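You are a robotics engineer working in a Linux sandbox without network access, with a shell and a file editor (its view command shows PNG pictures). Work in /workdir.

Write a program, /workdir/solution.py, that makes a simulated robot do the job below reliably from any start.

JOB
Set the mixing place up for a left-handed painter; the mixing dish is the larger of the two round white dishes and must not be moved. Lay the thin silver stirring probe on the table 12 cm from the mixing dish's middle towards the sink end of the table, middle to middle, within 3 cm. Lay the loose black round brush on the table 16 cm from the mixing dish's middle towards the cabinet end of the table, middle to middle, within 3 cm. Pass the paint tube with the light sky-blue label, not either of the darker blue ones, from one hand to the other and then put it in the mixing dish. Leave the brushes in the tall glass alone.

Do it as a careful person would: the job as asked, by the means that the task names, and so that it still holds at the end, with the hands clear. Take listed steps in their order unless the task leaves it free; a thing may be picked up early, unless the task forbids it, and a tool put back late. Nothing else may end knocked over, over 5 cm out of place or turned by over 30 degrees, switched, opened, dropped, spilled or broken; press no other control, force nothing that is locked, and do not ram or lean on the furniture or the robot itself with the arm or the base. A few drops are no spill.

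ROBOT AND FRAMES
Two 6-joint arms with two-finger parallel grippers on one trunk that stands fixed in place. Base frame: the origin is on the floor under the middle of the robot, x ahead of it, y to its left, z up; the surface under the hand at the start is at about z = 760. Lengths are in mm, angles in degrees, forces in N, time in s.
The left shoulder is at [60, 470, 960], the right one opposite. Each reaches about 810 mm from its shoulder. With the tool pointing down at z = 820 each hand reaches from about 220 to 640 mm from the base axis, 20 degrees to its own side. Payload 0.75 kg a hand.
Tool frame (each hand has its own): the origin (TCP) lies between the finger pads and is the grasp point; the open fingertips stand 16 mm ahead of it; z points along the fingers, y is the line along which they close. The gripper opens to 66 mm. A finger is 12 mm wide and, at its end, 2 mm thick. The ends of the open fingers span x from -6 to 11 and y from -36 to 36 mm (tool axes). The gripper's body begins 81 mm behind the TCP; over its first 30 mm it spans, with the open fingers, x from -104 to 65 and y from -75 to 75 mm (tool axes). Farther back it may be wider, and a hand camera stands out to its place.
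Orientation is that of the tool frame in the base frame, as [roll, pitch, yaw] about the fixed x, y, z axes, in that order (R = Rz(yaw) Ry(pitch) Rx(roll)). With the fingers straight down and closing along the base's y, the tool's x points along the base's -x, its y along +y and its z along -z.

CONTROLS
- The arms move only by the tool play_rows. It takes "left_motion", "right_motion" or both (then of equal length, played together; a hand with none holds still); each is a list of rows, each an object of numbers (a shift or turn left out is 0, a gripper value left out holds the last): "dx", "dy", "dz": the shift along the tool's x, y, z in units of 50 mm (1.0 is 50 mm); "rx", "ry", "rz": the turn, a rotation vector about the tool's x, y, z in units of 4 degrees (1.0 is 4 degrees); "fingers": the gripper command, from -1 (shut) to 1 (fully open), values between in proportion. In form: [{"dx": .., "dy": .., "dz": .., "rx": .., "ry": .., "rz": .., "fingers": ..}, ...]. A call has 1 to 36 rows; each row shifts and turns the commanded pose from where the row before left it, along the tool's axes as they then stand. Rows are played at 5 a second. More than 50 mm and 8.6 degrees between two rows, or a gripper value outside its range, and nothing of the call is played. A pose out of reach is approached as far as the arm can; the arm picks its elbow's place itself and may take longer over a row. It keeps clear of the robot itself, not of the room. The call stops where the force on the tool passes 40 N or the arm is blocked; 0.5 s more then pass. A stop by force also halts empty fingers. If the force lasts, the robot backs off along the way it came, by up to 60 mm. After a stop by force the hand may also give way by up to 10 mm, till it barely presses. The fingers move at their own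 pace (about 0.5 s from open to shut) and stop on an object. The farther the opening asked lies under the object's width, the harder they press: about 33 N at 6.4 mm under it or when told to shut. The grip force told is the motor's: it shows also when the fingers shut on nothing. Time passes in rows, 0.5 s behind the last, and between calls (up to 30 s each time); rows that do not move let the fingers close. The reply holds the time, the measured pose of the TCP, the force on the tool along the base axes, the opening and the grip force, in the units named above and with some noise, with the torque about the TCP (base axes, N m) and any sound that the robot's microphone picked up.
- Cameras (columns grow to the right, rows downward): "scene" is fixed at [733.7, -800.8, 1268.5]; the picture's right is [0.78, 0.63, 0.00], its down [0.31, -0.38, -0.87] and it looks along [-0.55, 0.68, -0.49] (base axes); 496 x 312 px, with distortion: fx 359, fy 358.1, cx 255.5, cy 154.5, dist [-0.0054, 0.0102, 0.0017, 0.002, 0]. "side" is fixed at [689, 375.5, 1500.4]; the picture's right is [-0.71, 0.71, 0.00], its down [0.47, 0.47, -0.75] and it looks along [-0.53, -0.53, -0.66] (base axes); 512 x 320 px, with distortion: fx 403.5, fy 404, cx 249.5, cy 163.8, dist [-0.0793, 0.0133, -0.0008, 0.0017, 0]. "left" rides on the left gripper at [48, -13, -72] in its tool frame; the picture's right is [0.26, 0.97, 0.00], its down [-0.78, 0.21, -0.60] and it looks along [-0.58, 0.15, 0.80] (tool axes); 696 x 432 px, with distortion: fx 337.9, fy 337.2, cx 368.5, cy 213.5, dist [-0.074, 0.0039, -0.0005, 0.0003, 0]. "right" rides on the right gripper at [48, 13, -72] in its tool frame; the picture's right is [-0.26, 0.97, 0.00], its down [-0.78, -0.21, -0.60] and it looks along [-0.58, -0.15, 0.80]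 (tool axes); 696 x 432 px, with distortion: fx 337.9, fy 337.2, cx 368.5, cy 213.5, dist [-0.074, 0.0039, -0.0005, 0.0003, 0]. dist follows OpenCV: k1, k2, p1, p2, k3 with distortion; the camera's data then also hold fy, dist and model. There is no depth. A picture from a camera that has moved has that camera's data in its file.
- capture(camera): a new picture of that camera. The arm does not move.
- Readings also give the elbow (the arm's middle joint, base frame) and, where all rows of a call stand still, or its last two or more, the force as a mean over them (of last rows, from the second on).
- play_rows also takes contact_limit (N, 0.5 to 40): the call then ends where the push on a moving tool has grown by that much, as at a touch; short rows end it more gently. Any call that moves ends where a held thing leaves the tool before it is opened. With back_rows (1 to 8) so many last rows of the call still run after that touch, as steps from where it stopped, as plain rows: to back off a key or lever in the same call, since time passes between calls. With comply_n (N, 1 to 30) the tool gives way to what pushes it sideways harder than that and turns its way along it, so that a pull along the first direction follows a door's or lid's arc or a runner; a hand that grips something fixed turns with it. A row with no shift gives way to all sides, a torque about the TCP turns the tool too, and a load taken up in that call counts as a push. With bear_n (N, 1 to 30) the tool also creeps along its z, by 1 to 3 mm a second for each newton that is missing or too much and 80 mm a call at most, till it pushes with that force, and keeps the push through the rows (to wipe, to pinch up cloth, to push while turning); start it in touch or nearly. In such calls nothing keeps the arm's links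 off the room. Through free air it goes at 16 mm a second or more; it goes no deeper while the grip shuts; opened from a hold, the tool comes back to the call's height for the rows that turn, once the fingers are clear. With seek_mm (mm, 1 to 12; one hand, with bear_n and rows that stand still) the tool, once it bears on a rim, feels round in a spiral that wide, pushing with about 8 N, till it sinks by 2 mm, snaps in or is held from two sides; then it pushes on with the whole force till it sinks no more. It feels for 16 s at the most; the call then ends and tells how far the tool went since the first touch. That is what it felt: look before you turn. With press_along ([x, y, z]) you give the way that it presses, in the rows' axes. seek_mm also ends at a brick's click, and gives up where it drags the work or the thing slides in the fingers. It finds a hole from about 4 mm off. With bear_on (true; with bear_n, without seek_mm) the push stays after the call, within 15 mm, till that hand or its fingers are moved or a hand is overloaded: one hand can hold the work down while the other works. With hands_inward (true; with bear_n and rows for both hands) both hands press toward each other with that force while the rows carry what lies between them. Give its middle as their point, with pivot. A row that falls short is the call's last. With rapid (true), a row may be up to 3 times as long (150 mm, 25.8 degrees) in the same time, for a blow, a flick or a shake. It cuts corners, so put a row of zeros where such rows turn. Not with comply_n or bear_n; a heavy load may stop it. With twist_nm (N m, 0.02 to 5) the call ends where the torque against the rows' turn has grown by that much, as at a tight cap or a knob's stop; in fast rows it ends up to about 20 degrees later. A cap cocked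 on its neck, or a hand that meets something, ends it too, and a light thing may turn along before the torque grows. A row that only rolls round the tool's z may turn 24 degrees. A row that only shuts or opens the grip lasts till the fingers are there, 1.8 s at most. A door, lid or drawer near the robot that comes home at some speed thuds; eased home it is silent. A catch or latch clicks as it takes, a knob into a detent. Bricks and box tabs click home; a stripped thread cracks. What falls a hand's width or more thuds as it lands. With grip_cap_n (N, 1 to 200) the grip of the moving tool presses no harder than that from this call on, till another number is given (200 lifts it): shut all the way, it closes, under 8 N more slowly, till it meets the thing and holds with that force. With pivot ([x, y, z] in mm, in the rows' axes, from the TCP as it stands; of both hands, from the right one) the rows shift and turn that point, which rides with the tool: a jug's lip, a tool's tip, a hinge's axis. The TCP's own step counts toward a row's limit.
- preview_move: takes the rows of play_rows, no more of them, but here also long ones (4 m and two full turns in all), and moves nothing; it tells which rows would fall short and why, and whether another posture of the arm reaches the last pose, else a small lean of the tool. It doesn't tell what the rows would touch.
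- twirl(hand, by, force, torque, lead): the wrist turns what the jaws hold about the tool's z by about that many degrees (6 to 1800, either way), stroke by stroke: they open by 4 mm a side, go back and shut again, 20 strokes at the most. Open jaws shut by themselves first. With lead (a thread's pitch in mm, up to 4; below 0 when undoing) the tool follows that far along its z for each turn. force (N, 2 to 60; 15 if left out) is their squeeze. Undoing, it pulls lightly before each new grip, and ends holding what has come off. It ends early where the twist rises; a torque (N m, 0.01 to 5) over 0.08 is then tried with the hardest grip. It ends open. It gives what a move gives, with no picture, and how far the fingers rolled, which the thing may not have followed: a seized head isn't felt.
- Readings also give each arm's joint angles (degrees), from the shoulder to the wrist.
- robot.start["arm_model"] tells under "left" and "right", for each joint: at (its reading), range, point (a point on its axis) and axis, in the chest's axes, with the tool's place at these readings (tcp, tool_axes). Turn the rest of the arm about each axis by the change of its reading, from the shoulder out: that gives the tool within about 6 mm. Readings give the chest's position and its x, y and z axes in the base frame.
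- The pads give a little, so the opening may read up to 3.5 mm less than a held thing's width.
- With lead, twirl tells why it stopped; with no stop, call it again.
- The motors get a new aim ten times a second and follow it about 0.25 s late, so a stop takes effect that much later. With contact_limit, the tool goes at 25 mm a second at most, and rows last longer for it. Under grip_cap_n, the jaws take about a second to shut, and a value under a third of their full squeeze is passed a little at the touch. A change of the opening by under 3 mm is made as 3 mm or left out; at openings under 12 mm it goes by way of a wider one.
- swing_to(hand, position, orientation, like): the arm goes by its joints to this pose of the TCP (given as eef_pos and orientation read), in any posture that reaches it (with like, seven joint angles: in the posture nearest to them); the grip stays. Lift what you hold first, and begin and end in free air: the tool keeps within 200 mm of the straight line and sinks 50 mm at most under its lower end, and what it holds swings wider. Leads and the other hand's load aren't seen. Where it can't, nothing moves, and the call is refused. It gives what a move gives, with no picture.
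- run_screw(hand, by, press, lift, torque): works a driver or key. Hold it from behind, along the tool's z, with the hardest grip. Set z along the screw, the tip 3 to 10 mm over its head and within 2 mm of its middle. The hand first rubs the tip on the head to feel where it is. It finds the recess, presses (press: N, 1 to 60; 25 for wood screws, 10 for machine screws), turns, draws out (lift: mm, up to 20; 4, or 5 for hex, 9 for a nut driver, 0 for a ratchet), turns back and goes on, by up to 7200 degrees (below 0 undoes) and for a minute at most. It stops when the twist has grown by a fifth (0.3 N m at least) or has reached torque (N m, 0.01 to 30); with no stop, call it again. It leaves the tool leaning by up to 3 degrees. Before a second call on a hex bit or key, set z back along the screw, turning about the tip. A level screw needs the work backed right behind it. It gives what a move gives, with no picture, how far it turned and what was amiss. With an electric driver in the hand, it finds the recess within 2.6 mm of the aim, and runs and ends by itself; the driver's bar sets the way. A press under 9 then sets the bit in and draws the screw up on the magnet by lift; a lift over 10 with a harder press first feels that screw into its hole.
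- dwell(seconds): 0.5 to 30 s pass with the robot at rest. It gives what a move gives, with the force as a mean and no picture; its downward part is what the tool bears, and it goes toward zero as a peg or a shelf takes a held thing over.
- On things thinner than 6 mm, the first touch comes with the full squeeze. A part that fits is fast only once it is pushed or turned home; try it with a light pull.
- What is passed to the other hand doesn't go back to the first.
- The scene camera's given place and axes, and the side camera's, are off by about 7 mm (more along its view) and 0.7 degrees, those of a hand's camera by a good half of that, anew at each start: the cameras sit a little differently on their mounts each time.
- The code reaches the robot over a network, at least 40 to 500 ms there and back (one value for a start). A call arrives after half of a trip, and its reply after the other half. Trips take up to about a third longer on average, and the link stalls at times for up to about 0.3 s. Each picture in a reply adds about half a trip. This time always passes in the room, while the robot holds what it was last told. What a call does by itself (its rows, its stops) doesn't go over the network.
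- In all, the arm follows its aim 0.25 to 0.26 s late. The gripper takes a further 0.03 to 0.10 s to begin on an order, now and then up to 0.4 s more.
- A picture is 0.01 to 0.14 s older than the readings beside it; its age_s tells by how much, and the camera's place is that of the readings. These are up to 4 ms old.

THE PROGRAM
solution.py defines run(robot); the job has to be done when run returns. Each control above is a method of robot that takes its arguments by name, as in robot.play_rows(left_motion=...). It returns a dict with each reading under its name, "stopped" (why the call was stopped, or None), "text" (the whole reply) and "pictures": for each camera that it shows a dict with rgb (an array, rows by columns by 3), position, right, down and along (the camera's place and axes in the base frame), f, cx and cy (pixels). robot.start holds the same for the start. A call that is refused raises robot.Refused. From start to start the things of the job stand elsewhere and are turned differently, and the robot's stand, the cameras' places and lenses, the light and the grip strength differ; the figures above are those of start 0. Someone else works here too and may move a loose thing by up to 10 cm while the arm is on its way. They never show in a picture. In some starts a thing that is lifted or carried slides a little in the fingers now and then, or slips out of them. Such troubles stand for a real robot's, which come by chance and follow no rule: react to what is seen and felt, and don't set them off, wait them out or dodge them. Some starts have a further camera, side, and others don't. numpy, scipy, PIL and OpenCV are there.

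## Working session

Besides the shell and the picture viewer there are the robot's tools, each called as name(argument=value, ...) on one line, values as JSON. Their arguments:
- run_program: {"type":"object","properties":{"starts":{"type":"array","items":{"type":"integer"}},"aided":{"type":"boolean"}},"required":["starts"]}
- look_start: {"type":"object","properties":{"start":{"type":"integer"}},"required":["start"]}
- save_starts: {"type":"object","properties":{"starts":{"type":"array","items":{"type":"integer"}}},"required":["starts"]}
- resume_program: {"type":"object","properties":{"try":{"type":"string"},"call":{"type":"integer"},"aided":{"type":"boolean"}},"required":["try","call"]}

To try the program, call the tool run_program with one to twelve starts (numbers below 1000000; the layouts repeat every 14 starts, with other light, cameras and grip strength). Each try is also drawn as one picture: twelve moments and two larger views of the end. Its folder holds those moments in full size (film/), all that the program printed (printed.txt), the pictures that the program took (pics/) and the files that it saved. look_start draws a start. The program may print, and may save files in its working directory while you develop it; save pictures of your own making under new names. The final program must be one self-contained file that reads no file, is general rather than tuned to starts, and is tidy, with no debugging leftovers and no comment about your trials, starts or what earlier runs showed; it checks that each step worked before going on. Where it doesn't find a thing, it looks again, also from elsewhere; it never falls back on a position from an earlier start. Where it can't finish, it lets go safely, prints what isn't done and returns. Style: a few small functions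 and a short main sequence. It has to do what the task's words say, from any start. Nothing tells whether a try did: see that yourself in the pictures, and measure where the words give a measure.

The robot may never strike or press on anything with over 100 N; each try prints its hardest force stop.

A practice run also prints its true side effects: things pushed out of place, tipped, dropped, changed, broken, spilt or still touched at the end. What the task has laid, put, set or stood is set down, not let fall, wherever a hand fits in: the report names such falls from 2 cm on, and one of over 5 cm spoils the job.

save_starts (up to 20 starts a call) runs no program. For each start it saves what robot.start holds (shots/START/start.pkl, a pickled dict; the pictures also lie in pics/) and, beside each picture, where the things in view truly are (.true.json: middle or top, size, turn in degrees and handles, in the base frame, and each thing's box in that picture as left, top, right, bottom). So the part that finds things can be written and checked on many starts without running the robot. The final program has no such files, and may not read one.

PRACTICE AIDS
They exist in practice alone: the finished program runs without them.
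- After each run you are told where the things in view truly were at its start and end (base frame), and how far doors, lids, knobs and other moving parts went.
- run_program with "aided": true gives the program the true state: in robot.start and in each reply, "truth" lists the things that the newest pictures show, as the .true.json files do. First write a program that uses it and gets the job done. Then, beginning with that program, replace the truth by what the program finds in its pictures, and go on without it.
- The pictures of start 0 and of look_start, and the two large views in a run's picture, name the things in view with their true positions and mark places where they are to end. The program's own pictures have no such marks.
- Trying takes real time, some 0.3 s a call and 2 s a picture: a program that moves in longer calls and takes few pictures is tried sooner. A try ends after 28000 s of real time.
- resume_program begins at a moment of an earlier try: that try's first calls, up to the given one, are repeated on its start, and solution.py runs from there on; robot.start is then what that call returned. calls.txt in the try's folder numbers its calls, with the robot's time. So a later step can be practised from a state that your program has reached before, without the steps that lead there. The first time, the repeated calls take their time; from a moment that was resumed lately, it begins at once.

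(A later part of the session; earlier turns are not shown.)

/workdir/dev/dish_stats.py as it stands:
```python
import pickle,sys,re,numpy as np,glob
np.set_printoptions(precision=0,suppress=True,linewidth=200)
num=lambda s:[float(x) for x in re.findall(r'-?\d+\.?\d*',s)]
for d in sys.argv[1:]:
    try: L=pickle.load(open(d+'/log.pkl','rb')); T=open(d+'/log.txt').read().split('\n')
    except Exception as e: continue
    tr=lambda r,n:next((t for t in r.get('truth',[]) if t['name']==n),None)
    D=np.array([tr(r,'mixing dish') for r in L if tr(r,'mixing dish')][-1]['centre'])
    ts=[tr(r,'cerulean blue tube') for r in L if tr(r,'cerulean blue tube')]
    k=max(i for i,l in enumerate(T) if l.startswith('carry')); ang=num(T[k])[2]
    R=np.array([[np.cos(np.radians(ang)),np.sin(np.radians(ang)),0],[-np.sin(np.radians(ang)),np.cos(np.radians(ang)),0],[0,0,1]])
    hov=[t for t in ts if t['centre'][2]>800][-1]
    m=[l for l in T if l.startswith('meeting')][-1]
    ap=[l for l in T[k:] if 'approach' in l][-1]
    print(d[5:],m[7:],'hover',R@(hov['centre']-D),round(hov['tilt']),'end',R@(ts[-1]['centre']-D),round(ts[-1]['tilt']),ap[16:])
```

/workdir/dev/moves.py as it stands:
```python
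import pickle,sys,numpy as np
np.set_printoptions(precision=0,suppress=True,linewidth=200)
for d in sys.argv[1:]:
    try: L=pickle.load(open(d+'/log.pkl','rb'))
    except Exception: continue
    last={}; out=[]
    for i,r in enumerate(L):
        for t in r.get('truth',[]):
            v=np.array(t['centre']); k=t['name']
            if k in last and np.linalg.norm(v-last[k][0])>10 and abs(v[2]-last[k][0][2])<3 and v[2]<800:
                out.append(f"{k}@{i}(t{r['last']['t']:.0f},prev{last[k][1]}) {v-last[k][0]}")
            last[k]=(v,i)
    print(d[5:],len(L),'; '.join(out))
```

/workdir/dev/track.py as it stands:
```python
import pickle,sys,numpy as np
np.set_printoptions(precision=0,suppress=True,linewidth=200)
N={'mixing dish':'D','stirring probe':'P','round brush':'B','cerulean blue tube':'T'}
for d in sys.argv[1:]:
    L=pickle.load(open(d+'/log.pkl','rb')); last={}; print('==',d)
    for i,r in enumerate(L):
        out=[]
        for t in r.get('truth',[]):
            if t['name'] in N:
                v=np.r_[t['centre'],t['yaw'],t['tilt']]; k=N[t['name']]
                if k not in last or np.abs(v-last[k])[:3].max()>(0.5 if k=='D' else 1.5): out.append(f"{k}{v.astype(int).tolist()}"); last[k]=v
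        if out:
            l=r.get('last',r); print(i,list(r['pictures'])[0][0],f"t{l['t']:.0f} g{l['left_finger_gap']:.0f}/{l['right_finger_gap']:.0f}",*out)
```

```bash
cd /workdir; python dev/meet_stats.py runs/020_* | cut -c5-128; python dev/dish_stats.py runs/020_* | cut -c5-130; python dev/moves.py runs/020_start125; python dev/track.py runs/020_start113 runs/020_start125 | grep -E "D\[|=="; tail -22 runs/020_start113/log.txt | head -12
```

```text
start112 right meeting 450 -50 0 12 25 (-15, 0, 0, 0) | truth-est [-0.8  0.3 -7.1] off [-6.5 -4.1] tilt 8 gap left 18.2 ['le
start113 right meeting 290 -50 0 12 25 (-15, 180, 0, 0) | truth-est [-2.1  0.5 -0.9] off [-0.5 -1.3] tilt 8 gap left 17.8 ['
start114 right meeting 410 -90 0 12 25 (-15, 0, 0, 0) | truth-est [-1.  -1.2 -8. ] off [ 0.2 -2. ] tilt 8 gap left 18.0 ['le
start115 right meeting 330 -90 0 12 25 (-15, 0, 0, 0) | truth-est [-0.5  1.3 -8.1] off [ 1.4 -0.2] tilt 9 gap left 16.0 ['le
start116 right meeting 370 -50 0 12 25 (-15, 180, 0, 0) | truth-est [-3.6  3.  -2.7] off [-4.  3.] tilt 8 gap left 17.4 ['le
start117 right meeting 330 -50 0 12 32 (-15, 0, 0, 0) | truth-est [-2.5 -0.5 -8.4] off [ 3.  -1.1] tilt 8 gap left 17.9 ['le
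start118 right meeting 450 -50 0 12 25 (-15, 0, 0, 0) | truth-est [-1.6 -3.1 -2.9] off [0.  0.2] tilt 7 gap left 18.8 ['left
start120 right meeting 290 -50 0 12 25 (-15, 180, 0, 0) | truth-est [-2.7  5.2 -2.3] off [8.1 0.8] tilt 13 gap left 17.1 ['l
start122 right meeting 450 -50 0 12 25 (-15, 180, 0, 0) | truth-est [ 0.   1.9 -3.1] off [ 0.1 -1.4] tilt 8 gap left 17.2 ['
start124 right meeting 330 -50 0 12 25 (-15, 180, 0, 0) | truth-est [-1.7  0.3 -5.3] off [-2.1 -3.2] tilt 8 gap left 18.4 ['
start125 right meeting 370 -90 0 12 25 (-15, 0, 0, 0) | truth-est [-2.5 -1.8 -5.7] off [2.2 2.5] tilt 8 gap left 18.8 ['left
start112  450 -50 0 12 25 (-15, 0, 0, 0) hover [-8. -2. 42.] 94 end [-3. -3.  4.] 92  [ 0.6 -0.3  1.9] [ 0.8 -3.7  5.8]
start113  290 -50 0 12 25 (-15, 180, 0, 0) hover [ 1. -2. 46.] 94 end [ 0. -3.  4.] 83  [1.5 0.3 2.5] [ 4.3 -4.6  5.7]
start114  410 -90 0 12 25 (-15, 0, 0, 0) hover [-5. -1. 46.] 95 end [-4. -2.  3.] 94  [-1.   1.4 -2. ] [-4.   7.5  5.3]
start115  330 -90 0 12 25 (-15, 0, 0, 0) hover [-6. -1. 50.] 94 end [-4. -1.  3.] 95  [ 2.7 -3.   3.8] [-3.5  4.1  4.2]
start116  370 -50 0 12 25 (-15, 180, 0, 0) hover [ 0. -3. 42.] 95 end [-4.  1.  3.] 94  [ 1.   1.3 -0. ] [-6.8  7.1  4.5]
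start117  330 -50 0 12 32 (-15, 0, 0, 0) hover [-7. -2. 45.] 93 end [-4. -2.  3.] 95  [-0.2  0.7  0.5] [ 1.9 -4.8  4.7]
start118  450 -50 0 12 25 (-15, 0, 0, 0) hover [ 3.  2. 37.] 94 end [-4. -1.  3.] 95  [ 1.2 -1.2  2.2] [-6.6  7.9  5.7]
start120  290 -50 0 12 25 (-15, 180, 0, 0) hover [ 2. -4. 44.] 89 end [1. 0. 4.] 80  [-1.3 -1.3  1.4] [-5.7  7.7  5.8]
start122  450 -50 0 12 25 (-15, 180, 0, 0) hover [ 3.  2. 45.] 93 end [2. 1. 3.] 78  [-1.2 -0.2  0.4] [-6.5  9.4  6.1]
start124  330 -50 0 12 25 (-15, 180, 0, 0) hover [-1. -4. 42.] 93 end [-3. -1.  3.] 95  [ 2.2 -4.   7.3] [0.1 1.2 5. ]
start125  370 -90 0 12 25 (-15, 0, 0, 0) hover [ 1. -2. 38.] 93 end [ 2. -1.  3.] 77  [-2.3 -0.   0.9] [-12.7  13.9   5.7]
020_start125 43 stirring probe@17(t97,prev16) [  7. -57.   0.]
== runs/020_start113
0 s t0 g66/66 P[423, -211, 764, 0, 0] B[431, -389, 764, 0, 1] T[406, -281, 768, 106, 86] D[429, -56, 773, -90, 0]
38 l t228 g66/66 T[429, -51, 777, -147, 83] D[427, -53, 773, -89, 0]
== runs/020_start125
0 s t0 g66/66 P[397, -260, 764, 0, 0] B[330, -523, 764, 0, 1] T[484, -254, 768, -14, 86] D[468, -2, 773, -90, 0]
40 l t256 g66/66 T[466, 2, 776, -139, 77] D[467, 0, 773, -90, 0]
meeting 290 -50 0 12 25 (-15, 180, 0, 0)
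gap right 21.5
held [292.6 -51.8 924.9] [-0.   0.2  1. ]
   approach left [ 0.1 -1.   0.5] [-5.5 11.6  3.7]
   eased [ 0.8 -1.9 -0. ] [-2.4  5.6  2.8]
gap left 17.8
gap left 17.8
carry left [427.3 -52.9] -234.93 0 0.0
gap left 17.8
dish right [429.  -58.8] 0.23 1.0
   approach left [1.5 0.3 2.5] [ 4.3 -4.6  5.7]
   eased [1.3 0.5 2.1] [ 2.7 -4.1  1.4]
```

```bash
cd /workdir && cat build.sh && wc -l src/*.py && cat src/a_head.py src/b_view.py
```

```text
#!/bin/bash
# usage: build.sh [final|dev|<file>]
cd /workdir
case "$1" in
 final) cat src/*.py | grep -v '# DBG$' > solution.py;;
 dev) cat src/*.py dev/hook.py > solution.py;;
 *) cat src/*.py "$1" dev/hook.py > solution.py;;
esac
python -c "import ast;ast.parse(open('solution.py').read())"
  110 src/a_head.py
  228 src/b_view.py
  145 src/c_find.py
  121 src/d_arm.py
  158 src/e_cell.py
  204 src/f_handle.py
  183 src/g_job.py
 1149 total
"""Set the mixing place up for a left-handed painter.

The mottled mat serves as a calibration target: every hand picture is registered on it, which gives
the true pose of the hand. Things are found in top-down warps of those pictures.
Lengths are in mm, angles in degrees, and all poses are true poses in the base frame.
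"""
from collections import Counter, namedtuple
from functools import lru_cache, partial
from itertools import chain, product

import cv2
import numpy as np
from scipy import fft
from scipy.optimize import least_squares, minimize
from scipy.spatial.transform import Rotation

TABLE = 760.0
TIP = 16.0                                   # fingertips ahead of the TCP
OPEN = 66.0
FINGERTIP = np.array([3.5, 0.0, TIP])        # the middle of the fingers' ends, in the tool's axes
WORKPLACE = np.array([[205.0, -720.0], [640.0, 280.0]])
UP = np.array([0.0, 0.0, 1.0])
SINKWARD = np.array([0.0, 1.0])              # the sink is on the robot's left, the cabinet on its right


def log(*words): print(*[round(float(w), 2) if isinstance(w, (float, np.floating)) else w for w in words])  # DBG
class Trouble(Exception):
    """A step did not work."""


class Lost(Trouble):
    """A thing is nowhere to be seen."""


# ---------------------------------------------------------------- geometry

def turn(vector):
    return Rotation.from_rotvec(vector, degrees=True).as_matrix()


def turn_of(matrix):
    return Rotation.from_matrix(matrix).as_rotvec(degrees=True)


def heading(angle):
    return np.array([np.cos(np.radians(angle)), np.sin(np.radians(angle))])


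def bearing(vector):
    return np.degrees(np.arctan2(vector[1], vector[0]))


def wrap(angle):
    return (angle + 180) % 360 - 180


def attitude(yaw=0.0, tilt=0.0, spin=0.0):
    """Tool axes: fingers down, raised by tilt towards the heading yaw, then spun about themselves."""
    return turn([0, 0, yaw]) @ turn([0, -tilt, 0]) @ np.diag([-1.0, 1.0, -1.0]) @ turn([0, 0, spin])


class Chain:
    """Kinematics of one arm."""

    JOINTS = [0, 1, 3, 4, 5, 6]

    def __init__(self, model, chest):
        self.zero, self.limits, points, axes = (
            np.array(model[key], float)[self.JOINTS] for key in ("at", "range", "point", "axis"))
        self.points = points + chest
        self.axes = axes / np.linalg.norm(axes, axis=1, keepdims=True)
        self.tcp = np.array(model["tcp"]) + chest
        self.tool = Rotation.from_matrix(np.transpose(model["tool_axes"])).as_matrix()
        self.shoulder = self.points[1]
        self.hand_length = np.linalg.norm(self.tcp - self.points[4])

    def forward(self, joints):
        """Position, axes and Jacobian (mm and degrees per degree) of the tool."""
        rot, shift, axes, points = np.eye(3), np.zeros(3), [], []
        for axis, point, step in zip(self.axes, self.points, turn(self.axes * (joints - self.zero)[:, None])):
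            axes.append(rot @ axis)
            points.append(rot @ point + shift)
            shift, rot = shift + rot @ (point - step @ point), rot @ step
        tcp = rot @ self.tcp + shift
        return tcp, rot @ self.tool, np.vstack([np.radians(np.cross(axes, tcp - points)).T, np.transpose(axes)])

    def stretch(self, position, axes):
        """Distance from the shoulder to the wrist."""
        return np.linalg.norm(position - self.hand_length * axes[:, 2] - self.shoulder)

    def inverse(self, position, axes):
        """Joint angles for a pose, with the elbow up and the wrist bent downwards, or None."""
        if self.stretch(position, axes) > 600:
            return None
        azimuth = bearing(position - self.hand_length * axes[:, 2] - self.shoulder)
        joints = np.array([azimuth * self.axes[0, 2], 10.0, 90.0, 0.0, 80.0, 0.0])
        start, first, _ = self.forward(joints)
        swing = np.cross(first[:, 2], axes[:, 2])
        swing *= np.degrees(np.arccos(np.clip(first[:, 2] @ axes[:, 2], -1, 1))) / (np.linalg.norm(swing) + 1e-9)
        spin = turn_of((turn(swing) @ first).T @ axes)
        for part in np.minimum(np.arange(1, 13) / 8, 1):
            now, now_axes, jacobian = self.forward(joints)
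            aim = turn(swing * part) @ first @ turn(spin * part)
            miss = np.r_[start + part * (position - start) - now, turn_of(aim @ now_axes.T)]
            joints = joints + np.linalg.lstsq(jacobian, miss, rcond=None)[0]
        joints[5] = wrap(joints[5])
        within = np.all((joints > self.limits[:, 0] + 4) & (joints < self.limits[:, 1] - 4))
        return joints if within and np.abs(miss).max() < 0.5 else None


# ---------------------------------------------------------------- pictures

MAT_COLOUR = np.array([41.0, 100.0, 104.0], np.float32)     # every picture is balanced to show the mat like this


def saturation(rgb):
    """How teal each pixel is; shadows leave this unchanged."""
    level = (rgb[..., 1] + rgb[..., 2]) / 2
    return (level - rgb[..., 0]) / (level + 2)


def grow(mask, radius):
    disc = cv2.getStructuringElement(cv2.MORPH_ELLIPSE, (2 * radius + 1, 2 * radius + 1))
    return cv2.dilate(mask.astype(np.uint8), disc) > 0


def smooth(image, sigma, weight=None):
    if weight is None:
        return cv2.GaussianBlur(image.astype(np.float32), (0, 0), sigma)
    return smooth(image * weight, sigma) / (smooth(weight, sigma) + 1e-6)


def plane(corner, shape, step, z):
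    """Points of a level grid: rows run along x, columns along y."""
    rows, columns = np.indices(shape, np.float32)
    return np.dstack([corner[0] + step * rows, corner[1] + step * columns, np.full(shape, z, np.float32)])


def camera_axes(picture):
    return Rotation.from_matrix(np.transpose([picture["right"], picture["down"], picture["along"]])).as_matrix()


@lru_cache(maxsize=12)
def balanced(view):
    rgb = smooth(view.picture["rgb"], 0.7)
    likely = (saturation(rgb) > 0.4) & (rgb[..., 1] > 35)
    return rgb * MAT_COLOUR / np.median(rgb[likely], axis=0) if likely.mean() > 0.03 else rgb


def tealness(view):
    """1 on the mat, 0 on grey things."""
    return saturation(smooth(balanced(view), 1.0)) / saturation(MAT_COLOUR)


class View:
    """A hand picture with the error of the hand's pose as read (shift of the TCP and turn about it)."""

    def __init__(self, arm, picture):
        self.arm, self.picture, self.joints = arm, picture, arm.joints()
        self.jacobian, self.given = arm.chain.forward(self.joints)[2], camera_axes(picture)
        self.tool = self.given @ arm.camera_axes.T
        self.tcp = picture["position"] - self.tool @ arm.camera_place
        self.error, self.texture, self.fingers = np.zeros(6), None, None
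        if arm.gap() < OPEN - 3:
            self.fingers = grow(~grow((tealness(self) > 0.5) | (balanced(self)[..., 1] > 80), 3), 6)

    def camera(self):
        rot = turn(self.error[3:])
        lever = self.picture["position"] + self.tool @ self.arm.mount - self.tcp
        return self.tcp + self.error[:3] + rot @ lever, rot @ self.given

    def lens(self, points):
        """Pixels of points given in the camera's axes."""
        picture = self.picture
        k1, k2, p1, p2 = picture["dist"][:4]
        x, y = np.moveaxis(points[..., :2] / np.maximum(points[..., 2:], 1e-3), -1, 0)
        x, y = np.clip(x, -1.6, 1.6), np.clip(y, -1.6, 1.6)
        r2 = x * x + y * y
        gain = 1 + k1 * r2 + k2 * r2 * r2
        u = (x * gain + 2 * p1 * x * y + p2 * (r2 + 2 * x * x)) * picture["f"] + picture["cx"]
        v = (y * gain + 2 * p2 * x * y + p1 * (r2 + 2 * y * y)) * picture["fy"] + picture["cy"]
        return np.stack([u, v], -1).astype(np.float32)

    def pixels(self, points):
        place, axes = self.camera()
        return self.lens((points - place) @ axes)

    def warp(self, points, *images):
        """Sample images at a grid of points; the first result marks the points that are well seen."""
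        place, _ = self.camera()
        pixels = self.pixels(points)
        fingers = self.arm.fingers if self.fingers is None else self.fingers
        seen = cv2.remap((~fingers).astype(np.float32), pixels, None, cv2.INTER_LINEAR) > 0.99
        seen &= np.linalg.norm(points - place, axis=-1) < 2.4 * (place[2] - points[..., 2])
        return [seen] + [cv2.remap(image, pixels, None, cv2.INTER_LINEAR) for image in images]


def calibrate_fingers(arm, views):
    """Find the open fingers in the pictures, and from their tips the camera's place on the hand."""
    scenery = np.percentile([np.maximum(tealness(v), (balanced(v)[..., 1] - 50) / 80) for v in views], 70, axis=0)
    _, bright = cv2.threshold(np.uint8(255 * np.clip(scenery, 0, 1)), 0, 1, cv2.THRESH_OTSU)
    _, labels, stats, middles = cv2.connectedComponentsWithStats(np.uint8(grow(~grow(bright, 1), 1)))
    largest = sorted(1 + np.argsort(stats[1:, cv2.CC_STAT_AREA])[-2:], key=lambda label: middles[label, 0])
    corners = np.array([[8.7, -OPEN / 2, TIP - 1], [8.7, OPEN / 2, TIP - 1]])
    project = lambda shift: views[0].lens((corners - shift - arm.camera_place) @ arm.camera_axes)
    tips = []
    for side, label, (u, v) in zip((-1, 1), largest, project(np.zeros(3))):
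        rows, columns = np.nonzero(labels == label)
        pointing = -side * columns * (0.6 if side == arm.side else 1.0) - rows
        pointing[np.hypot(columns - u, rows - v) > 120] = -np.inf
        best = pointing >= pointing.max() - 1.5
        tips.append([columns[best].mean(), rows[best].mean()])
    fit = least_squares(lambda shift: np.r_[(project(shift) - tips).ravel(), shift / 8], np.full(3, 0.5), diff_step=0.05)
    arm.mount, arm.fingers = fit.x, grow(np.isin(labels, largest), 4)
    return np.abs(fit.fun).max() < 6 and np.abs(fit.x).max() < 25


# ---------------------------------------------------------------- true poses, from the mat's mottling

Texture = namedtuple("Texture", "image mat error camera")


class Atlas:
    """All hand pictures, registered on each other, and what they tell about the arms' errors."""

    STEP = 2.0
    GRID = plane((160, -860), (360, 640), STEP, TABLE)
    JOINT_SPREAD = np.array([0.9, 0.4, 0.4, 3.0, 1.8, 1.8])
    SMOOTH_SPREAD = np.array([1.5, 1.5, 1.5, 0.25, 0.25, 0.25])
    LOOSE_SPREAD = np.array([0.7, 0.7, 0.7, 0.12, 0.12, 0.12])

    def __init__(self):
        self.views, self.links, self.weights = [], {}, np.zeros(0)
        self.prior = np.zeros((0, 0))

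    def covariance(self, arm, joints, jacobian):
        """Of the pose error at a posture with that of every view: joint offsets plus a smooth rest."""
        blocks = [np.zeros((6, 0))]
        for view in self.views:
            near = np.exp(-0.5 * np.sum(((joints - view.joints) / [40, 30, 40, 60, 50, 120]) ** 2))
            block = jacobian * self.JOINT_SPREAD ** 2 @ view.jacobian.T + np.diag(near * self.SMOOTH_SPREAD ** 2)
            blocks.append(block * (view.arm is arm))
        return np.hstack(blocks)

    def error(self, arm, joints):
        return self.covariance(arm, joints, arm.chain.forward(joints)[2]) @ self.weights

    def mottling(self, view):
        """The mat's texture seen from above, where it is visible, and the camera pose that was assumed."""
        if view.texture is None or np.abs((view.error - view.texture.error) / self.SMOOTH_SPREAD).max() > 1.2:
            teal, (_, green, blue) = tealness(view), cv2.split(balanced(view))
            tint = smooth(blue / (green + 1), 1.5) - MAT_COLOUR[2] / MAT_COLOUR[1]
            other = (teal < 0.68) | (green < 22) | (np.abs(tint) > 0.15)
            seen, teal, mat = view.warp(self.GRID, teal, (~grow(other, 4)).astype(np.float32))
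            mat = (seen & (mat > 0.99)).astype(np.float32)
            image = np.clip(smooth(teal, 1, mat) - smooth(teal, 5, mat), -0.06, 0.06) * mat
            view.texture = Texture(image, mat, view.error, view.camera())
        return view.texture

    def match(self, first, second, reach, half=13):
        """Pairs of points where patches of two textures agree with one homography."""
        cover = np.minimum(*(cv2.blur(texture.mat, (2 * half + 1,) * 2) for texture in (first, second)))
        padded = np.pad(second.image, reach)
        pairs = []
        for i, j in np.argwhere(cover[half:-half:half, half:-half:half] > 0.7) * half:
            size = 2 * half + 1
            fit = cv2.matchTemplate(padded[i:i + size + 2 * reach, j:j + size + 2 * reach],
                                    first.image[i:i + size, j:j + size], cv2.TM_CCOEFF_NORMED)
            _, peak, _, (column, row) = cv2.minMaxLoc(fit)
            if peak > 0.55 and 0 < min(row, column) and max(row, column) < 2 * reach:
                low, high = fit[[row - 1, row], [column, column - 1]], fit[[row + 1, row], [column, column + 1]]
                shift = np.array([row, column]) - reach + (low - high) / (2 * (low + high - 2 * peak) - 1e-9)
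                point = self.GRID[i + half, j + half]
                pairs.append([point, point + np.r_[shift * self.STEP, 0]])
        if len(pairs) < 7:
            return None
        pairs = np.array(pairs)
        _, agree = cv2.findHomography(pairs[:, 0, :2].copy(), pairs[:, 1, :2].copy(), cv2.RANSAC, 2.0)
        return pairs[agree[:, 0] > 0] if agree is not None and agree.sum() >= 7 else None

    def link(self, index, reach):
        """Match one view with the earlier ones that share the most mat with it."""
        mine = self.mottling(self.views[index])
        shared = [np.vdot(mine.mat, other.texture.mat) for other in self.views[:index]]
        for other in np.argsort(shared)[::-1][:4]:
            theirs = self.mottling(self.views[other])
            pairs = self.match(mine, theirs, reach)
            self.links.pop((index, other), None)
            if pairs is not None:
                self.links[index, other] = [(pairs[:, k] - place) @ axes
                                            for k, (place, axes) in enumerate((mine.camera, theirs.camera))]

    @staticmethod
    def landing(view, camera, rays):
        """Where rays meet the table, and the derivatives of that and of the camera's height by the error."""
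        place, axes = camera
        rays = rays @ axes.T
        points = place + rays * (TABLE - place[2]) / rays[:, 2:]
        levers = np.vstack([points, place]) - view.tcp - view.error[:3]
        spins = np.radians(np.cross(np.eye(3), levers[:, None])).transpose(0, 2, 1)
        motion = np.concatenate([np.broadcast_to(np.eye(3), spins.shape), spins], axis=2)
        slope = motion[:-1, :2] - (rays[:, :2] / rays[:, 2:])[:, :, None] * motion[:-1, 2:]
        return points[:, :2].ravel(), slope.reshape(-1, 6), motion[-1, 2]

    def adjust(self):
        """Gauss-Newton steps on the errors of all views."""
        stiffness = np.linalg.inv(self.prior)
        errors = np.concatenate([view.error for view in self.views])
        for tolerance in (50, 10, 3, 2):
            normal, gradient = stiffness.copy(), stiffness @ errors
            cameras = [view.camera() for view in self.views]
            for pair, rays in self.links.items():
                (a, slope_a, rise_a), (b, slope_b, rise_b) = (
                    self.landing(self.views[k], cameras[k], ray) for k, ray in zip(pair, rays))
                height = sum(cameras[k][0][2] - TABLE for k in pair)
                noise = height / 600
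                miss = (a - b) / noise
                slope = np.hstack([slope_a, -slope_b]) / noise - np.outer(miss, np.r_[rise_a, rise_b]) / height
                trusted = slope.T / (1 + (miss / tolerance) ** 2)
                cells = np.concatenate([np.arange(6) + 6 * k for k in pair])
                normal[np.ix_(cells, cells)] += trusted @ slope
                gradient[cells] += trusted @ miss
            errors = errors - np.linalg.solve(normal, gradient)
            for view, error in zip(self.views, errors.reshape(-1, 6)):
                view.error = error
        self.weights = stiffness @ errors

    def add(self, view):
        view.error = self.error(view.arm, view.joints)
        known = sum(self.views[index].arm is view.arm for index in {pair[0] for pair in self.links})
        self.views.append(view)
        row = self.covariance(view.arm, view.joints, view.jacobian)
        self.prior = np.block([[self.prior, row[:, :-6].T], [row[:, :-6], row[:, -6:] + np.diag(self.LOOSE_SPREAD ** 2)]])
        for reach in (32, 10, 4) if known < 3 else (10, 4):
            self.link(len(self.views) - 1, reach)
            self.adjust()
```

```bash
cd /workdir && cat src/c_find.py
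```

```text
# ---------------------------------------------------------------- finding things

MAT, WOOD, DARK, LIGHT, SKY = range(5)


def ramp(value, low, high):
    return np.clip((value - low) / (high - low), 0, 1)


@lru_cache(maxsize=12)
def colours(view):
    """For each pixel, its shares in the five kinds of colour."""
    red, green, blue = cv2.split(balanced(view) + 1)
    hue = (green - red) / np.maximum(blue - red, 1)
    sky = ramp(hue, 0.35, 0.5) * ramp(hue, 0.84, 0.76) * ramp(1 - red / blue, 0.12, 0.24) * ramp(blue, 60, 90)
    teal = saturation(balanced(view))
    nearby = np.clip(cv2.morphologyEx(smooth(teal, 2), cv2.MORPH_CLOSE, np.ones((25, 25))), 0.3, 0.62)
    mat = ramp(teal / nearby, 0.5, 0.8) * ramp(green, 15, 30) * ramp(hue, 0.4, 0.6) * (1 - sky)
    wood = ramp(blue / red, 0.84, 0.72) * ramp(red, 35, 55) * (1 - sky - mat)
    light = ramp(green, 45, 85) * (1 - sky - mat - wood)
    return [mat, wood, 1 - sky - mat - wood - light, light, sky]


def mosaic(views, corner, shape, step, z):
    """The colours on a level grid, each point from the nearest view that shows it; all zero where none does."""
    grid = plane(corner, shape, step, z)
    result, nearest = np.zeros((*shape, 5), np.float32), np.full(shape, np.inf)
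    for view in views:
        seen, *shares = view.warp(grid, *colours(view))
        distance = np.linalg.norm(grid - view.camera()[0], axis=-1)
        better = seen & (distance < nearest)
        result[better], nearest[better] = np.dstack(shares)[better], distance[better]
    return result


Place = namedtuple("Place", "middle angle")
Fit = namedtuple("Fit", "place misfit seen")


def spread(place, points):
    """Points given along and across a place, on the table."""
    ahead = heading(place.angle)
    return place.middle + np.asarray(points) @ [ahead, [-ahead[1], ahead[0]]]


class Thing:
    """How a thing looks from above, and where and how widely it is gripped.

    The outline gives half widths along the thing. Each stretch of it has a weight, and tells how badly
    each kind of colour fits there (0 to 1; kinds left out do not fit at all). The grips are places along
    the thing, each with a cost.
    """

    UNSEEN = 0.25

    def __init__(self, name, height, outline, stretches, tolerance, grips=(), opening=0):
        self.name, self.z, self.tolerance, self.grips, self.opening = name, TABLE + height, tolerance, grips, opening
        self.outline = np.transpose(outline)
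        self.half_length, self.half_width = self.outline.max(axis=1)
        self.radius = int(self.half_length) + 12
        along, across = np.indices((2 * self.radius + 1,) * 2) - self.radius
        inside = (np.abs(across) <= self.half_width_at(along)) & (np.abs(along) <= self.half_length)
        parts = [(inside & (along >= low) & (along < high), weight, fits) for low, high, weight, fits in stretches]
        parts.append((grow(inside, 9) & ~grow(inside, 2), 0.75, {MAT: 0, WOOD: 0.15, DARK: 0.5}))
        parts.append(((np.abs(across) <= 2) & (np.abs(along) > self.half_length + 1), 0.25, {MAT: 0, WOOD: 0}))
        self.costs = np.zeros((*inside.shape, 5), np.float32)
        for mask, weight, fits in parts:
            self.costs[mask] += np.array([fits.get(kind, 1) - self.UNSEEN for kind in range(5)]) * weight / mask.sum()
        used = self.costs.any(axis=2)
        self.points, self.point_costs = np.c_[along[used], across[used]], self.costs[used]

    def half_width_at(self, along):
        return np.interp(along, *self.outline)

    def border(self, place):
        along = np.linspace(-self.half_length, self.half_length, 25)
        across = self.half_width_at(along)
        return spread(place, np.c_[np.r_[along, along[::-1]], np.r_[across, -across[::-1]]])

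    def rough_places(self, image, corner, step, count=3):
        """The places where the look fits best, at any angle."""
        size = 2 * int(self.radius / step) + 1
        shape = [cv2.getOptimalDFTSize(side + size) for side in image.shape[:2]]
        spectrum = fft.rfft2(image, shape, axes=(0, 1))
        costs = cv2.GaussianBlur(self.costs, (0, 0), step / 2) * step ** 2
        best, angles = np.zeros(image.shape[:2], np.float32), np.zeros(image.shape[:2])
        for angle in np.arange(0, 360, 360 if self.half_length == self.half_width else 360 / self.half_length):
            transform = cv2.getRotationMatrix2D((self.radius,) * 2, angle + 180, 1 / step)
            kernel = cv2.warpAffine(costs, transform + [0, 0, size // 2 - self.radius], (size, size))
            cost = fft.irfft2((spectrum * fft.rfft2(kernel, shape, axes=(0, 1))).sum(axis=2), shape)
            cost = cost[size // 2:, size // 2:][:best.shape[0], :best.shape[1]]
            angles[cost < best], best = angle, np.minimum(best, cost)
        places, margin = [], int(self.radius / step)
        best[:margin], best[-margin:], best[:, :margin], best[:, -margin:] = 1, 1, 1, 1
        for _ in range(count):
            cell = np.unravel_index(best.argmin(), best.shape)
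            places.append(Place(corner + step * np.array(cell), angles[cell]))
            cv2.circle(best, cell[::-1], int(25 / step), 1.0, -1)
        return places

    def fit(self, views, place, z=None):
        """Refine a place; also gives the misfit (0 to 2) of what is seen of the thing, and the share seen."""
        corner = place.middle - self.radius - 15
        image = mosaic(views, corner, (2 * self.radius + 31,) * 2, 1.0, z or self.z)
        layers = [smooth(image[..., kind], 0.8) for kind in range(5)]

        moved = lambda change: Place(place.middle + change[:2], wrap(place.angle + change[2] * 57 / self.half_length))

        def sample(change):
            cells = spread(moved(change), self.points) - corner
            return np.hstack([cv2.remap(layer, cells[:, None, ::-1].astype(np.float32), None, cv2.INTER_LINEAR)
                              for layer in layers])

        best = minimize(lambda change: np.vdot(sample(change), self.point_costs), np.zeros(3), method="Nelder-Mead",
                        options={"initial_simplex": np.vstack([np.zeros(3), 3 * np.eye(3)]), "xatol": 0.15, "fatol": 1e-3})
        seen = sample(best.x).sum(axis=1) @ np.ptp(self.point_costs, axis=1) / 2
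        return Fit(moved(best.x), best.fun / max(seen, 1e-3) + 2 * self.UNSEEN, seen)

    def find(self, views, low, high, share=0.85, step=2.5):
        """The thing's place within a rectangle of the table, or None."""
        low, high = np.maximum(low, WORKPLACE[0]), np.minimum(high, WORKPLACE[1])
        corner = low - self.radius
        image = mosaic(views, corner, tuple(((high + self.radius - corner) / step).astype(int)), step, self.z)
        image[..., MAT] += 1 - image.sum(axis=2)
        fits = [self.fit(views, Place(place.middle, place.angle + flip))
                for place in self.rough_places(image, corner, step) for flip in (0, 180)]
        self.fits = fits  # DBG
        fits = [fit for fit in fits if fit.seen > share and fit.misfit < self.tolerance]
        return min(fits, key=lambda fit: fit.misfit).place if fits else None


DISH = Thing("mixing dish", 25, [(52 * np.cos(angle), 52 * np.sin(angle)) for angle in np.linspace(np.pi, 0, 41)],
             [(-53, 53, 1.0, {LIGHT: 0, SKY: 0})], tolerance=0.4)
PROBE = Thing("stirring probe", 3.5, [(-70, 2.5), (20, 2.5), (30, 1), (70, 0.5)],
              [(-70, 25, 0.8, {LIGHT: 0, SKY: 0.2, DARK: 0.7}), (25, 71, 0.2, {LIGHT: 0, SKY: 0.2, DARK: 0.7})],
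              tolerance=0.35, grips={-10: 0, -22: 0.5, 4: 1, -34: 1.5, -46: 2, -58: 2.5}, opening=30)
BRUSH = Thing("round brush", 4, [(-91, 1.2), (-20, 3.2), (45, 3.5), (80, 3), (91, 1)],
              [(-91, 42, 0.7, {DARK: 0, LIGHT: 0.6}), (44, 72, 0.15, {LIGHT: 0}), (74, 92, 0.15, {WOOD: 0, LIGHT: 0.2})],
              tolerance=0.38, grips={5: 0, 18: 0.5, -10: 1, 30: 1.5, -25: 2, -40: 2.5}, opening=30)
TUBE = Thing("sky-blue tube", 8, [(-40, 14.5), (-36, 14.5), (-25, 12), (0, 10.5), (25, 9.5), (27, 6), (32, 6), (33, 8), (40, 8)],
             [(-40, 0, 0.5, {LIGHT: 0, SKY: 0.7}), (13, 24, 0.35, {SKY: 0, LIGHT: 0.8}), (26, 41, 0.15, {LIGHT: 0, DARK: 0.3})],
             tolerance=0.5, grips={-15: 0, 17: 10}, opening=46)
GOALS = {PROBE: 120, BRUSH: -160}       # from the dish's middle towards the sink
```

```bash
cd /workdir && cat src/d_arm.py
```

```text
# ---------------------------------------------------------------- arms

def row(shift, spin=(0, 0, 0)):
    return dict(zip(("dx", "dy", "dz", "rx", "ry", "rz"), map(float, [*np.divide(shift, 50), *np.divide(spin, 4)])))


class Arm:
    """One arm, moved to true poses."""

    def __init__(self, robot, name, atlas, readings):
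        self.robot, self.name, self.atlas, self.readings = robot, name, atlas, readings
        self.side = 1 if name == "left" else -1
        self.chain = Chain(robot.start["arm_model"][name], np.array(robot.start["chest position"]))
        picture, (position, axes) = robot.start["pictures"][name], self.read_pose()
        self.camera_place, self.camera_axes = (picture["position"] - position) @ axes, axes.T @ camera_axes(picture)
        self.mount, self.fingers, self.load = np.zeros(3), None, None

    def read(self, key):
        return np.array(self.readings[f"{self.name}_{key}"], float)

    def joints(self):
        return self.read("joint angles")[Chain.JOINTS]

    def read_pose(self):
        return self.read("eef_pos"), Rotation.from_euler("xyz", self.read("orientation"), degrees=True).as_matrix()

    def pose(self):
        (position, axes), error = self.read_pose(), self.atlas.error(self, self.joints())
        return position + error[:3], turn(error[3:]) @ axes

    def gap(self):
        return float(self.read("finger_gap"))

    def reaches(self, position, axes):
        return self.chain.inverse(position, axes) is not None

    def rows(self, position, axes, step=45.0, swivel=8.0):
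        """Rows along a straight line, on which the wrist turns the way that its joints allow."""
        start, first = self.read_pose()
        now, goal = self.joints(), self.chain.inverse(position, axes)
        if goal is None:
            raise Trouble(f"the {self.name} hand cannot reach {np.round(position)}")
        error = self.atlas.error(self, goal)
        position, axes = position - error[:3], turn(-error[3:]) @ axes
        natural = lambda part: self.chain.forward(now + part * (goal - now))[1]
        early, late = turn_of(first @ natural(0).T), turn_of(axes @ natural(1).T)
        count = int(np.linalg.norm(position - start) / step) + 1
        while True:
            path = [turn(early + part * (late - early)) @ natural(part) for part in np.linspace(0, 1, count + 1)]
            turns = np.array([turn_of(a.T @ b) for a, b in zip(path, path[1:])])
            sharpest = np.linalg.norm(turns, axis=1).max()
            if sharpest <= swivel:
                break
            count = int(count * sharpest / swivel) + 1
        return [row((position - start) @ frame / count, spin) for frame, spin in zip(path, turns)]

    def play(self, rows, **options):
        """Play rows; returns why they were stopped, if they were."""
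        for first in range(0, len(rows), 36):
            self.readings.update(self.robot.play_rows(**{f"{self.name}_motion": rows[first:first + 36]}, **options))
            if self.readings["stopped"]:
                log("stopped", self.name, self.readings["stopped"], self.pose()[0])  # DBG
                return self.readings["stopped"]
        return None

    def may_go(self, position, axes):
        """Whether the robot's own body leaves room for this move."""
        reply = self.robot.preview_move(**{f"{self.name}_motion": self.rows(position, axes, swivel=12)})
        if "every row is in reach" not in reply["text"]: log("preview", position, reply["text"])  # DBG
        return "every row is in reach" in reply["text"]

    def miss(self, position, axes):
        now, now_axes = self.pose()
        return max(np.linalg.norm(position - now), 2 * np.linalg.norm(turn_of(axes @ now_axes.T)))

    def move(self, position, axes, within=25.0, step=45.0):
        """Go to a pose, and correct for the arm's trailing until it is near enough."""
        for _ in range(4):
            if self.miss(position, axes) < within:
                return
            stopped = self.play(self.rows(position, axes, step))
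            if stopped:
                raise Trouble(f"the {self.name} hand was stopped: {stopped}")
        if self.miss(position, axes) > within + 8:
            raise Trouble(f"the {self.name} hand does not get to {np.round(position)}")

    def rise(self, height):
        """Lift the fingertips straight up to at least this height over the table."""
        position, axes = self.pose()
        clearance = (position + axes @ FINGERTIP)[2] - TABLE
        if clearance < 25:
            # The shoulder sticks longest; if the wrist moved with it, it would sweep the fingers sideways.
            lift = self.chain.forward(self.joints())[2][:, 1]
            self.play([row(*1.8 * np.sign(lift[2]) * lift.reshape(2, 3) @ axes)] * 2)
            log("   lift", self.pose()[0] - position)  # DBG
        if clearance < height:
            self.move(position + (height + 4 - clearance) * UP, axes, within=6, step=25)

    def approach(self, position, axes, near, way=UP, free=28.0):
        """Come onto a pose from one way, slowly and guarded at the end; tells whether it got about that near."""
        self.move(position + free * way, axes, within=4, step=15)
        left, enough = np.inf, near + 4
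        for _ in range(4):
            self.play(self.rows(position, axes, step=5), contact_limit=25)
            before, left = left, (self.pose()[0] - position) @ way
            log("   approach", self.name, self.pose()[0] - position, self.read("ft_force"))  # DBG
            touching = self.read("ft_force") @ way > 10 and (left < enough or before - left < 1.5)
            if left < near or touching:
                break
        if not self.readings["stopped"]:
            self.play([row(way @ self.pose()[1] * np.clip(left + 2, 0, 7))])
            log("   eased", self.pose()[0] - position, self.read("ft_force"))  # DBG
        return left < enough

    def open(self, gap):
        self.play([{"fingers": 2 * gap / OPEN - 1}])

    def snap(self):
        return View(self, self.robot.capture(camera=self.name)["pictures"][self.name])
```

```bash
cd /workdir && cat src/e_cell.py
```

```text
# ---------------------------------------------------------------- looking

def gaze(arm, point, yaw, tilt, distance):
    """The pose from which the camera sees a point of the table between the open fingers."""
    axes, sight = attitude(yaw, tilt), np.array([-8.0, 0, TIP]) - arm.camera_place
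    return np.r_[point, TABLE] - axes @ (arm.camera_place + sight * distance / np.linalg.norm(sight)), axes


class Cell:
    """The two arms, and what they have seen of the table."""

    SURVEY = {"left": [(300, 110, 960, 0, -15), (280, 0, 930, 0, -5), (290, 60, 960, -45, -10), (300, 160, 960, -60, -15)],
              "right": [(290, -90, 960, 45, -10), (310, -200, 1000, 0, -22), (315, -330, 1000, 0, -27),
                        (315, -460, 1000, 0, -27), (315, -590, 1000, 0, -27)]}
    CORNER, SHAPE, STEP = np.array([100.0, -850.0]), (330, 640), 2.0

    def __init__(self, robot):
        self.robot, self.atlas, readings = robot, Atlas(), dict(robot.start)
        self.left, self.right = self.arms = [Arm(robot, name, self.atlas, readings) for name in ("left", "right")]
        self.places, self.ground = {}, np.zeros((*self.SHAPE, 5), np.float32)
        self.latest = []            # the views in which a thing was last found
        self.receiver = None        # the arm that the tube has been passed to

    def other(self, arm):
        return self.right if arm is self.left else self.left

    def nearer(self, point):
        return self.left if point[1] > 0 else self.right

    def goal(self, rod):
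        return self.places[DISH].middle + GOALS[rod] * SINKWARD

    def see(self, arm):
        view = arm.snap()
        self.atlas.add(view)
        return view

    def stand_by(self, arm):
        """Take an arm out of the other's way, to where it has the dish in view."""
        dish = self.places[DISH].middle if DISH in self.places else np.array([380.0, 0.0])
        distance = 105 + max(290 - arm.side * dish[1], 260) / 0.77
        arm.rise(80)
        arm.move(*gaze(arm, dish, -90 * arm.side, 18, min(distance, 620)), within=40)

    def survey(self, shift=(0, 0, 0)):
        """Look over the whole work place with both hands."""
        views = []
        for arm in self.arms:
            if self.other(arm).pose()[0][1] * arm.side > -250:
                self.stand_by(self.other(arm))
            arm.rise(80)
            own = []
            for *position, yaw, tilt in self.SURVEY[arm.name]:
                pose = np.add(position, shift), attitude(yaw, tilt)
                if arm.reaches(*pose):
                    arm.move(*pose, within=35)
                    own.append(arm.snap())
            if arm.fingers is None and not calibrate_fingers(arm, own):
                arm.mount = np.zeros(3)
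            log("mount", arm.name, arm.mount)  # DBG
            for view in own:
                self.atlas.add(view)
            views += own
        for thing in (DISH, PROBE, BRUSH, TUBE):
            place = thing.find(views, *WORKPLACE)
            log("survey", thing.name, place and (place.middle, round(place.angle)), [round(float(f.misfit), 2) for f in thing.fits if f.seen > .8])  # DBG
            if place:
                self.places[thing] = place
        self.remember(views)

    def look(self, arm, point, yaw):
        """A picture of a point of the table from close above, along a heading if the arm can do that."""
        outward = bearing(point - arm.chain.shoulder[:2])
        ways = [*product((yaw, outward), (-20, -8, 5, -32), [270]), (outward, 15, 300), (outward, 25, 360), (outward, 30, 450)]
        for pose in (gaze(arm, point, *way) for way in ways):
            if pose[0][0] > 200 and arm.chain.stretch(*pose) < 580 and arm.reaches(*pose):
                arm.rise(80)
                arm.move(*pose)
                break
        return self.see(arm)

    def locate(self, thing):
        """Find a thing anew: where it was, then round about, then anywhere."""
        last, views = self.places.get(thing), []
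        if last:
            arm = self.nearer(last.middle)
            self.stand_by(self.other(arm))
            outward = bearing(last.middle - arm.chain.shoulder[:2])
            yaw = outward if thing is DISH else outward + wrap(2 * (last.angle - outward)) / 2
            for shift in ((0, 0), (0, 90), (0, -90), (-90, 0), (90, 0)):
                views.append(self.look(arm, np.clip(last.middle + shift, *WORKPLACE), yaw))
                place, misfit, seen = thing.fit(views, last)
                log("locate", thing.name, place.middle, place.angle, misfit, seen)  # DBG
                if misfit > thing.tolerance / 2 or seen < 0.85:
                    place = thing.find(views, last.middle - 150, last.middle + 150)
                    log("  find", place and (place.middle, round(place.angle)), [(round(float(f.misfit), 2), round(float(f.seen), 2)) for f in thing.fits])  # DBG
                if place:
                    self.places[thing] = place
                    self.remember(views)
                    return place
            del self.places[thing]
        for shift in ((0, 0, 0), (50, 60, -20)):
            self.survey(shift)
            if thing in self.places:
                return self.places[thing]
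        raise Lost(f"the {thing.name} is not to be seen")

    def watch_dish(self, arm):
        """Let an arm that stands by make sure that the dish is where it was."""
        last = self.places[DISH]
        self.stand_by(arm)
        views = [self.see(arm)]
        place, misfit, seen = DISH.fit(views, last)
        log("dish", arm.name, place.middle, misfit, seen)  # DBG
        if misfit > DISH.tolerance or seen < 0.6:
            place = DISH.find(views, last.middle - 150, last.middle + 150, share=0.5) or last
        self.places[DISH] = place
        self.expect_dish(last)

    def expect_dish(self, place):
        if np.linalg.norm(self.places[DISH].middle - place.middle) > 8:
            raise Trouble("the mixing dish has been moved")

    # ------------------------------------------------------------ free space

    def cells(self, points):
        return np.clip(np.round((points - self.CORNER) / self.STEP).astype(int), 0, np.subtract(self.SHAPE, 1))

    def footprint(self, thing):
        mask = np.zeros(self.SHAPE, np.uint8)
        cv2.fillPoly(mask, [self.cells(thing.border(self.places[thing]))[:, ::-1].astype(np.int32)], 1)
        return mask > 0

    def remember(self, views):
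        """Note what lies on the table apart from the things of the job."""
        self.latest = views
        fresh = mosaic(views, self.CORNER, self.SHAPE, self.STEP, TABLE + 4)
        known = self.ground.any(axis=2)
        steep = np.zeros(self.SHAPE, bool)
        for view in views:
            place, _ = view.camera()
            steep |= np.linalg.norm(plane(self.CORNER, self.SHAPE, self.STEP, TABLE) - place, axis=2) < 1.4 * (place[2] - TABLE)
        update = fresh.any(axis=2) & (steep | ~known)
        for thing in self.places:
            fresh[grow(self.footprint(thing), int(4 + (thing.z - TABLE) / 2.5))] = np.eye(5)[MAT]
        self.ground[update] = fresh[update]

    def room(self, without, free_kinds):
        """A function that gives the least distance from points of the table to anything but one thing."""
        taken = smooth(self.ground[..., free_kinds].sum(axis=2), 1) < 0.4
        for thing in self.places:
            if thing is not without:
                taken |= grow(self.footprint(thing), 3 * (thing is DISH))
        distance = self.STEP * (cv2.distanceTransform((~taken).astype(np.uint8), cv2.DIST_L2, 3)
                                - cv2.distanceTransform(taken.astype(np.uint8), cv2.DIST_L2, 3))
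        return lambda points: distance[tuple(self.cells(points).T)].min()
```

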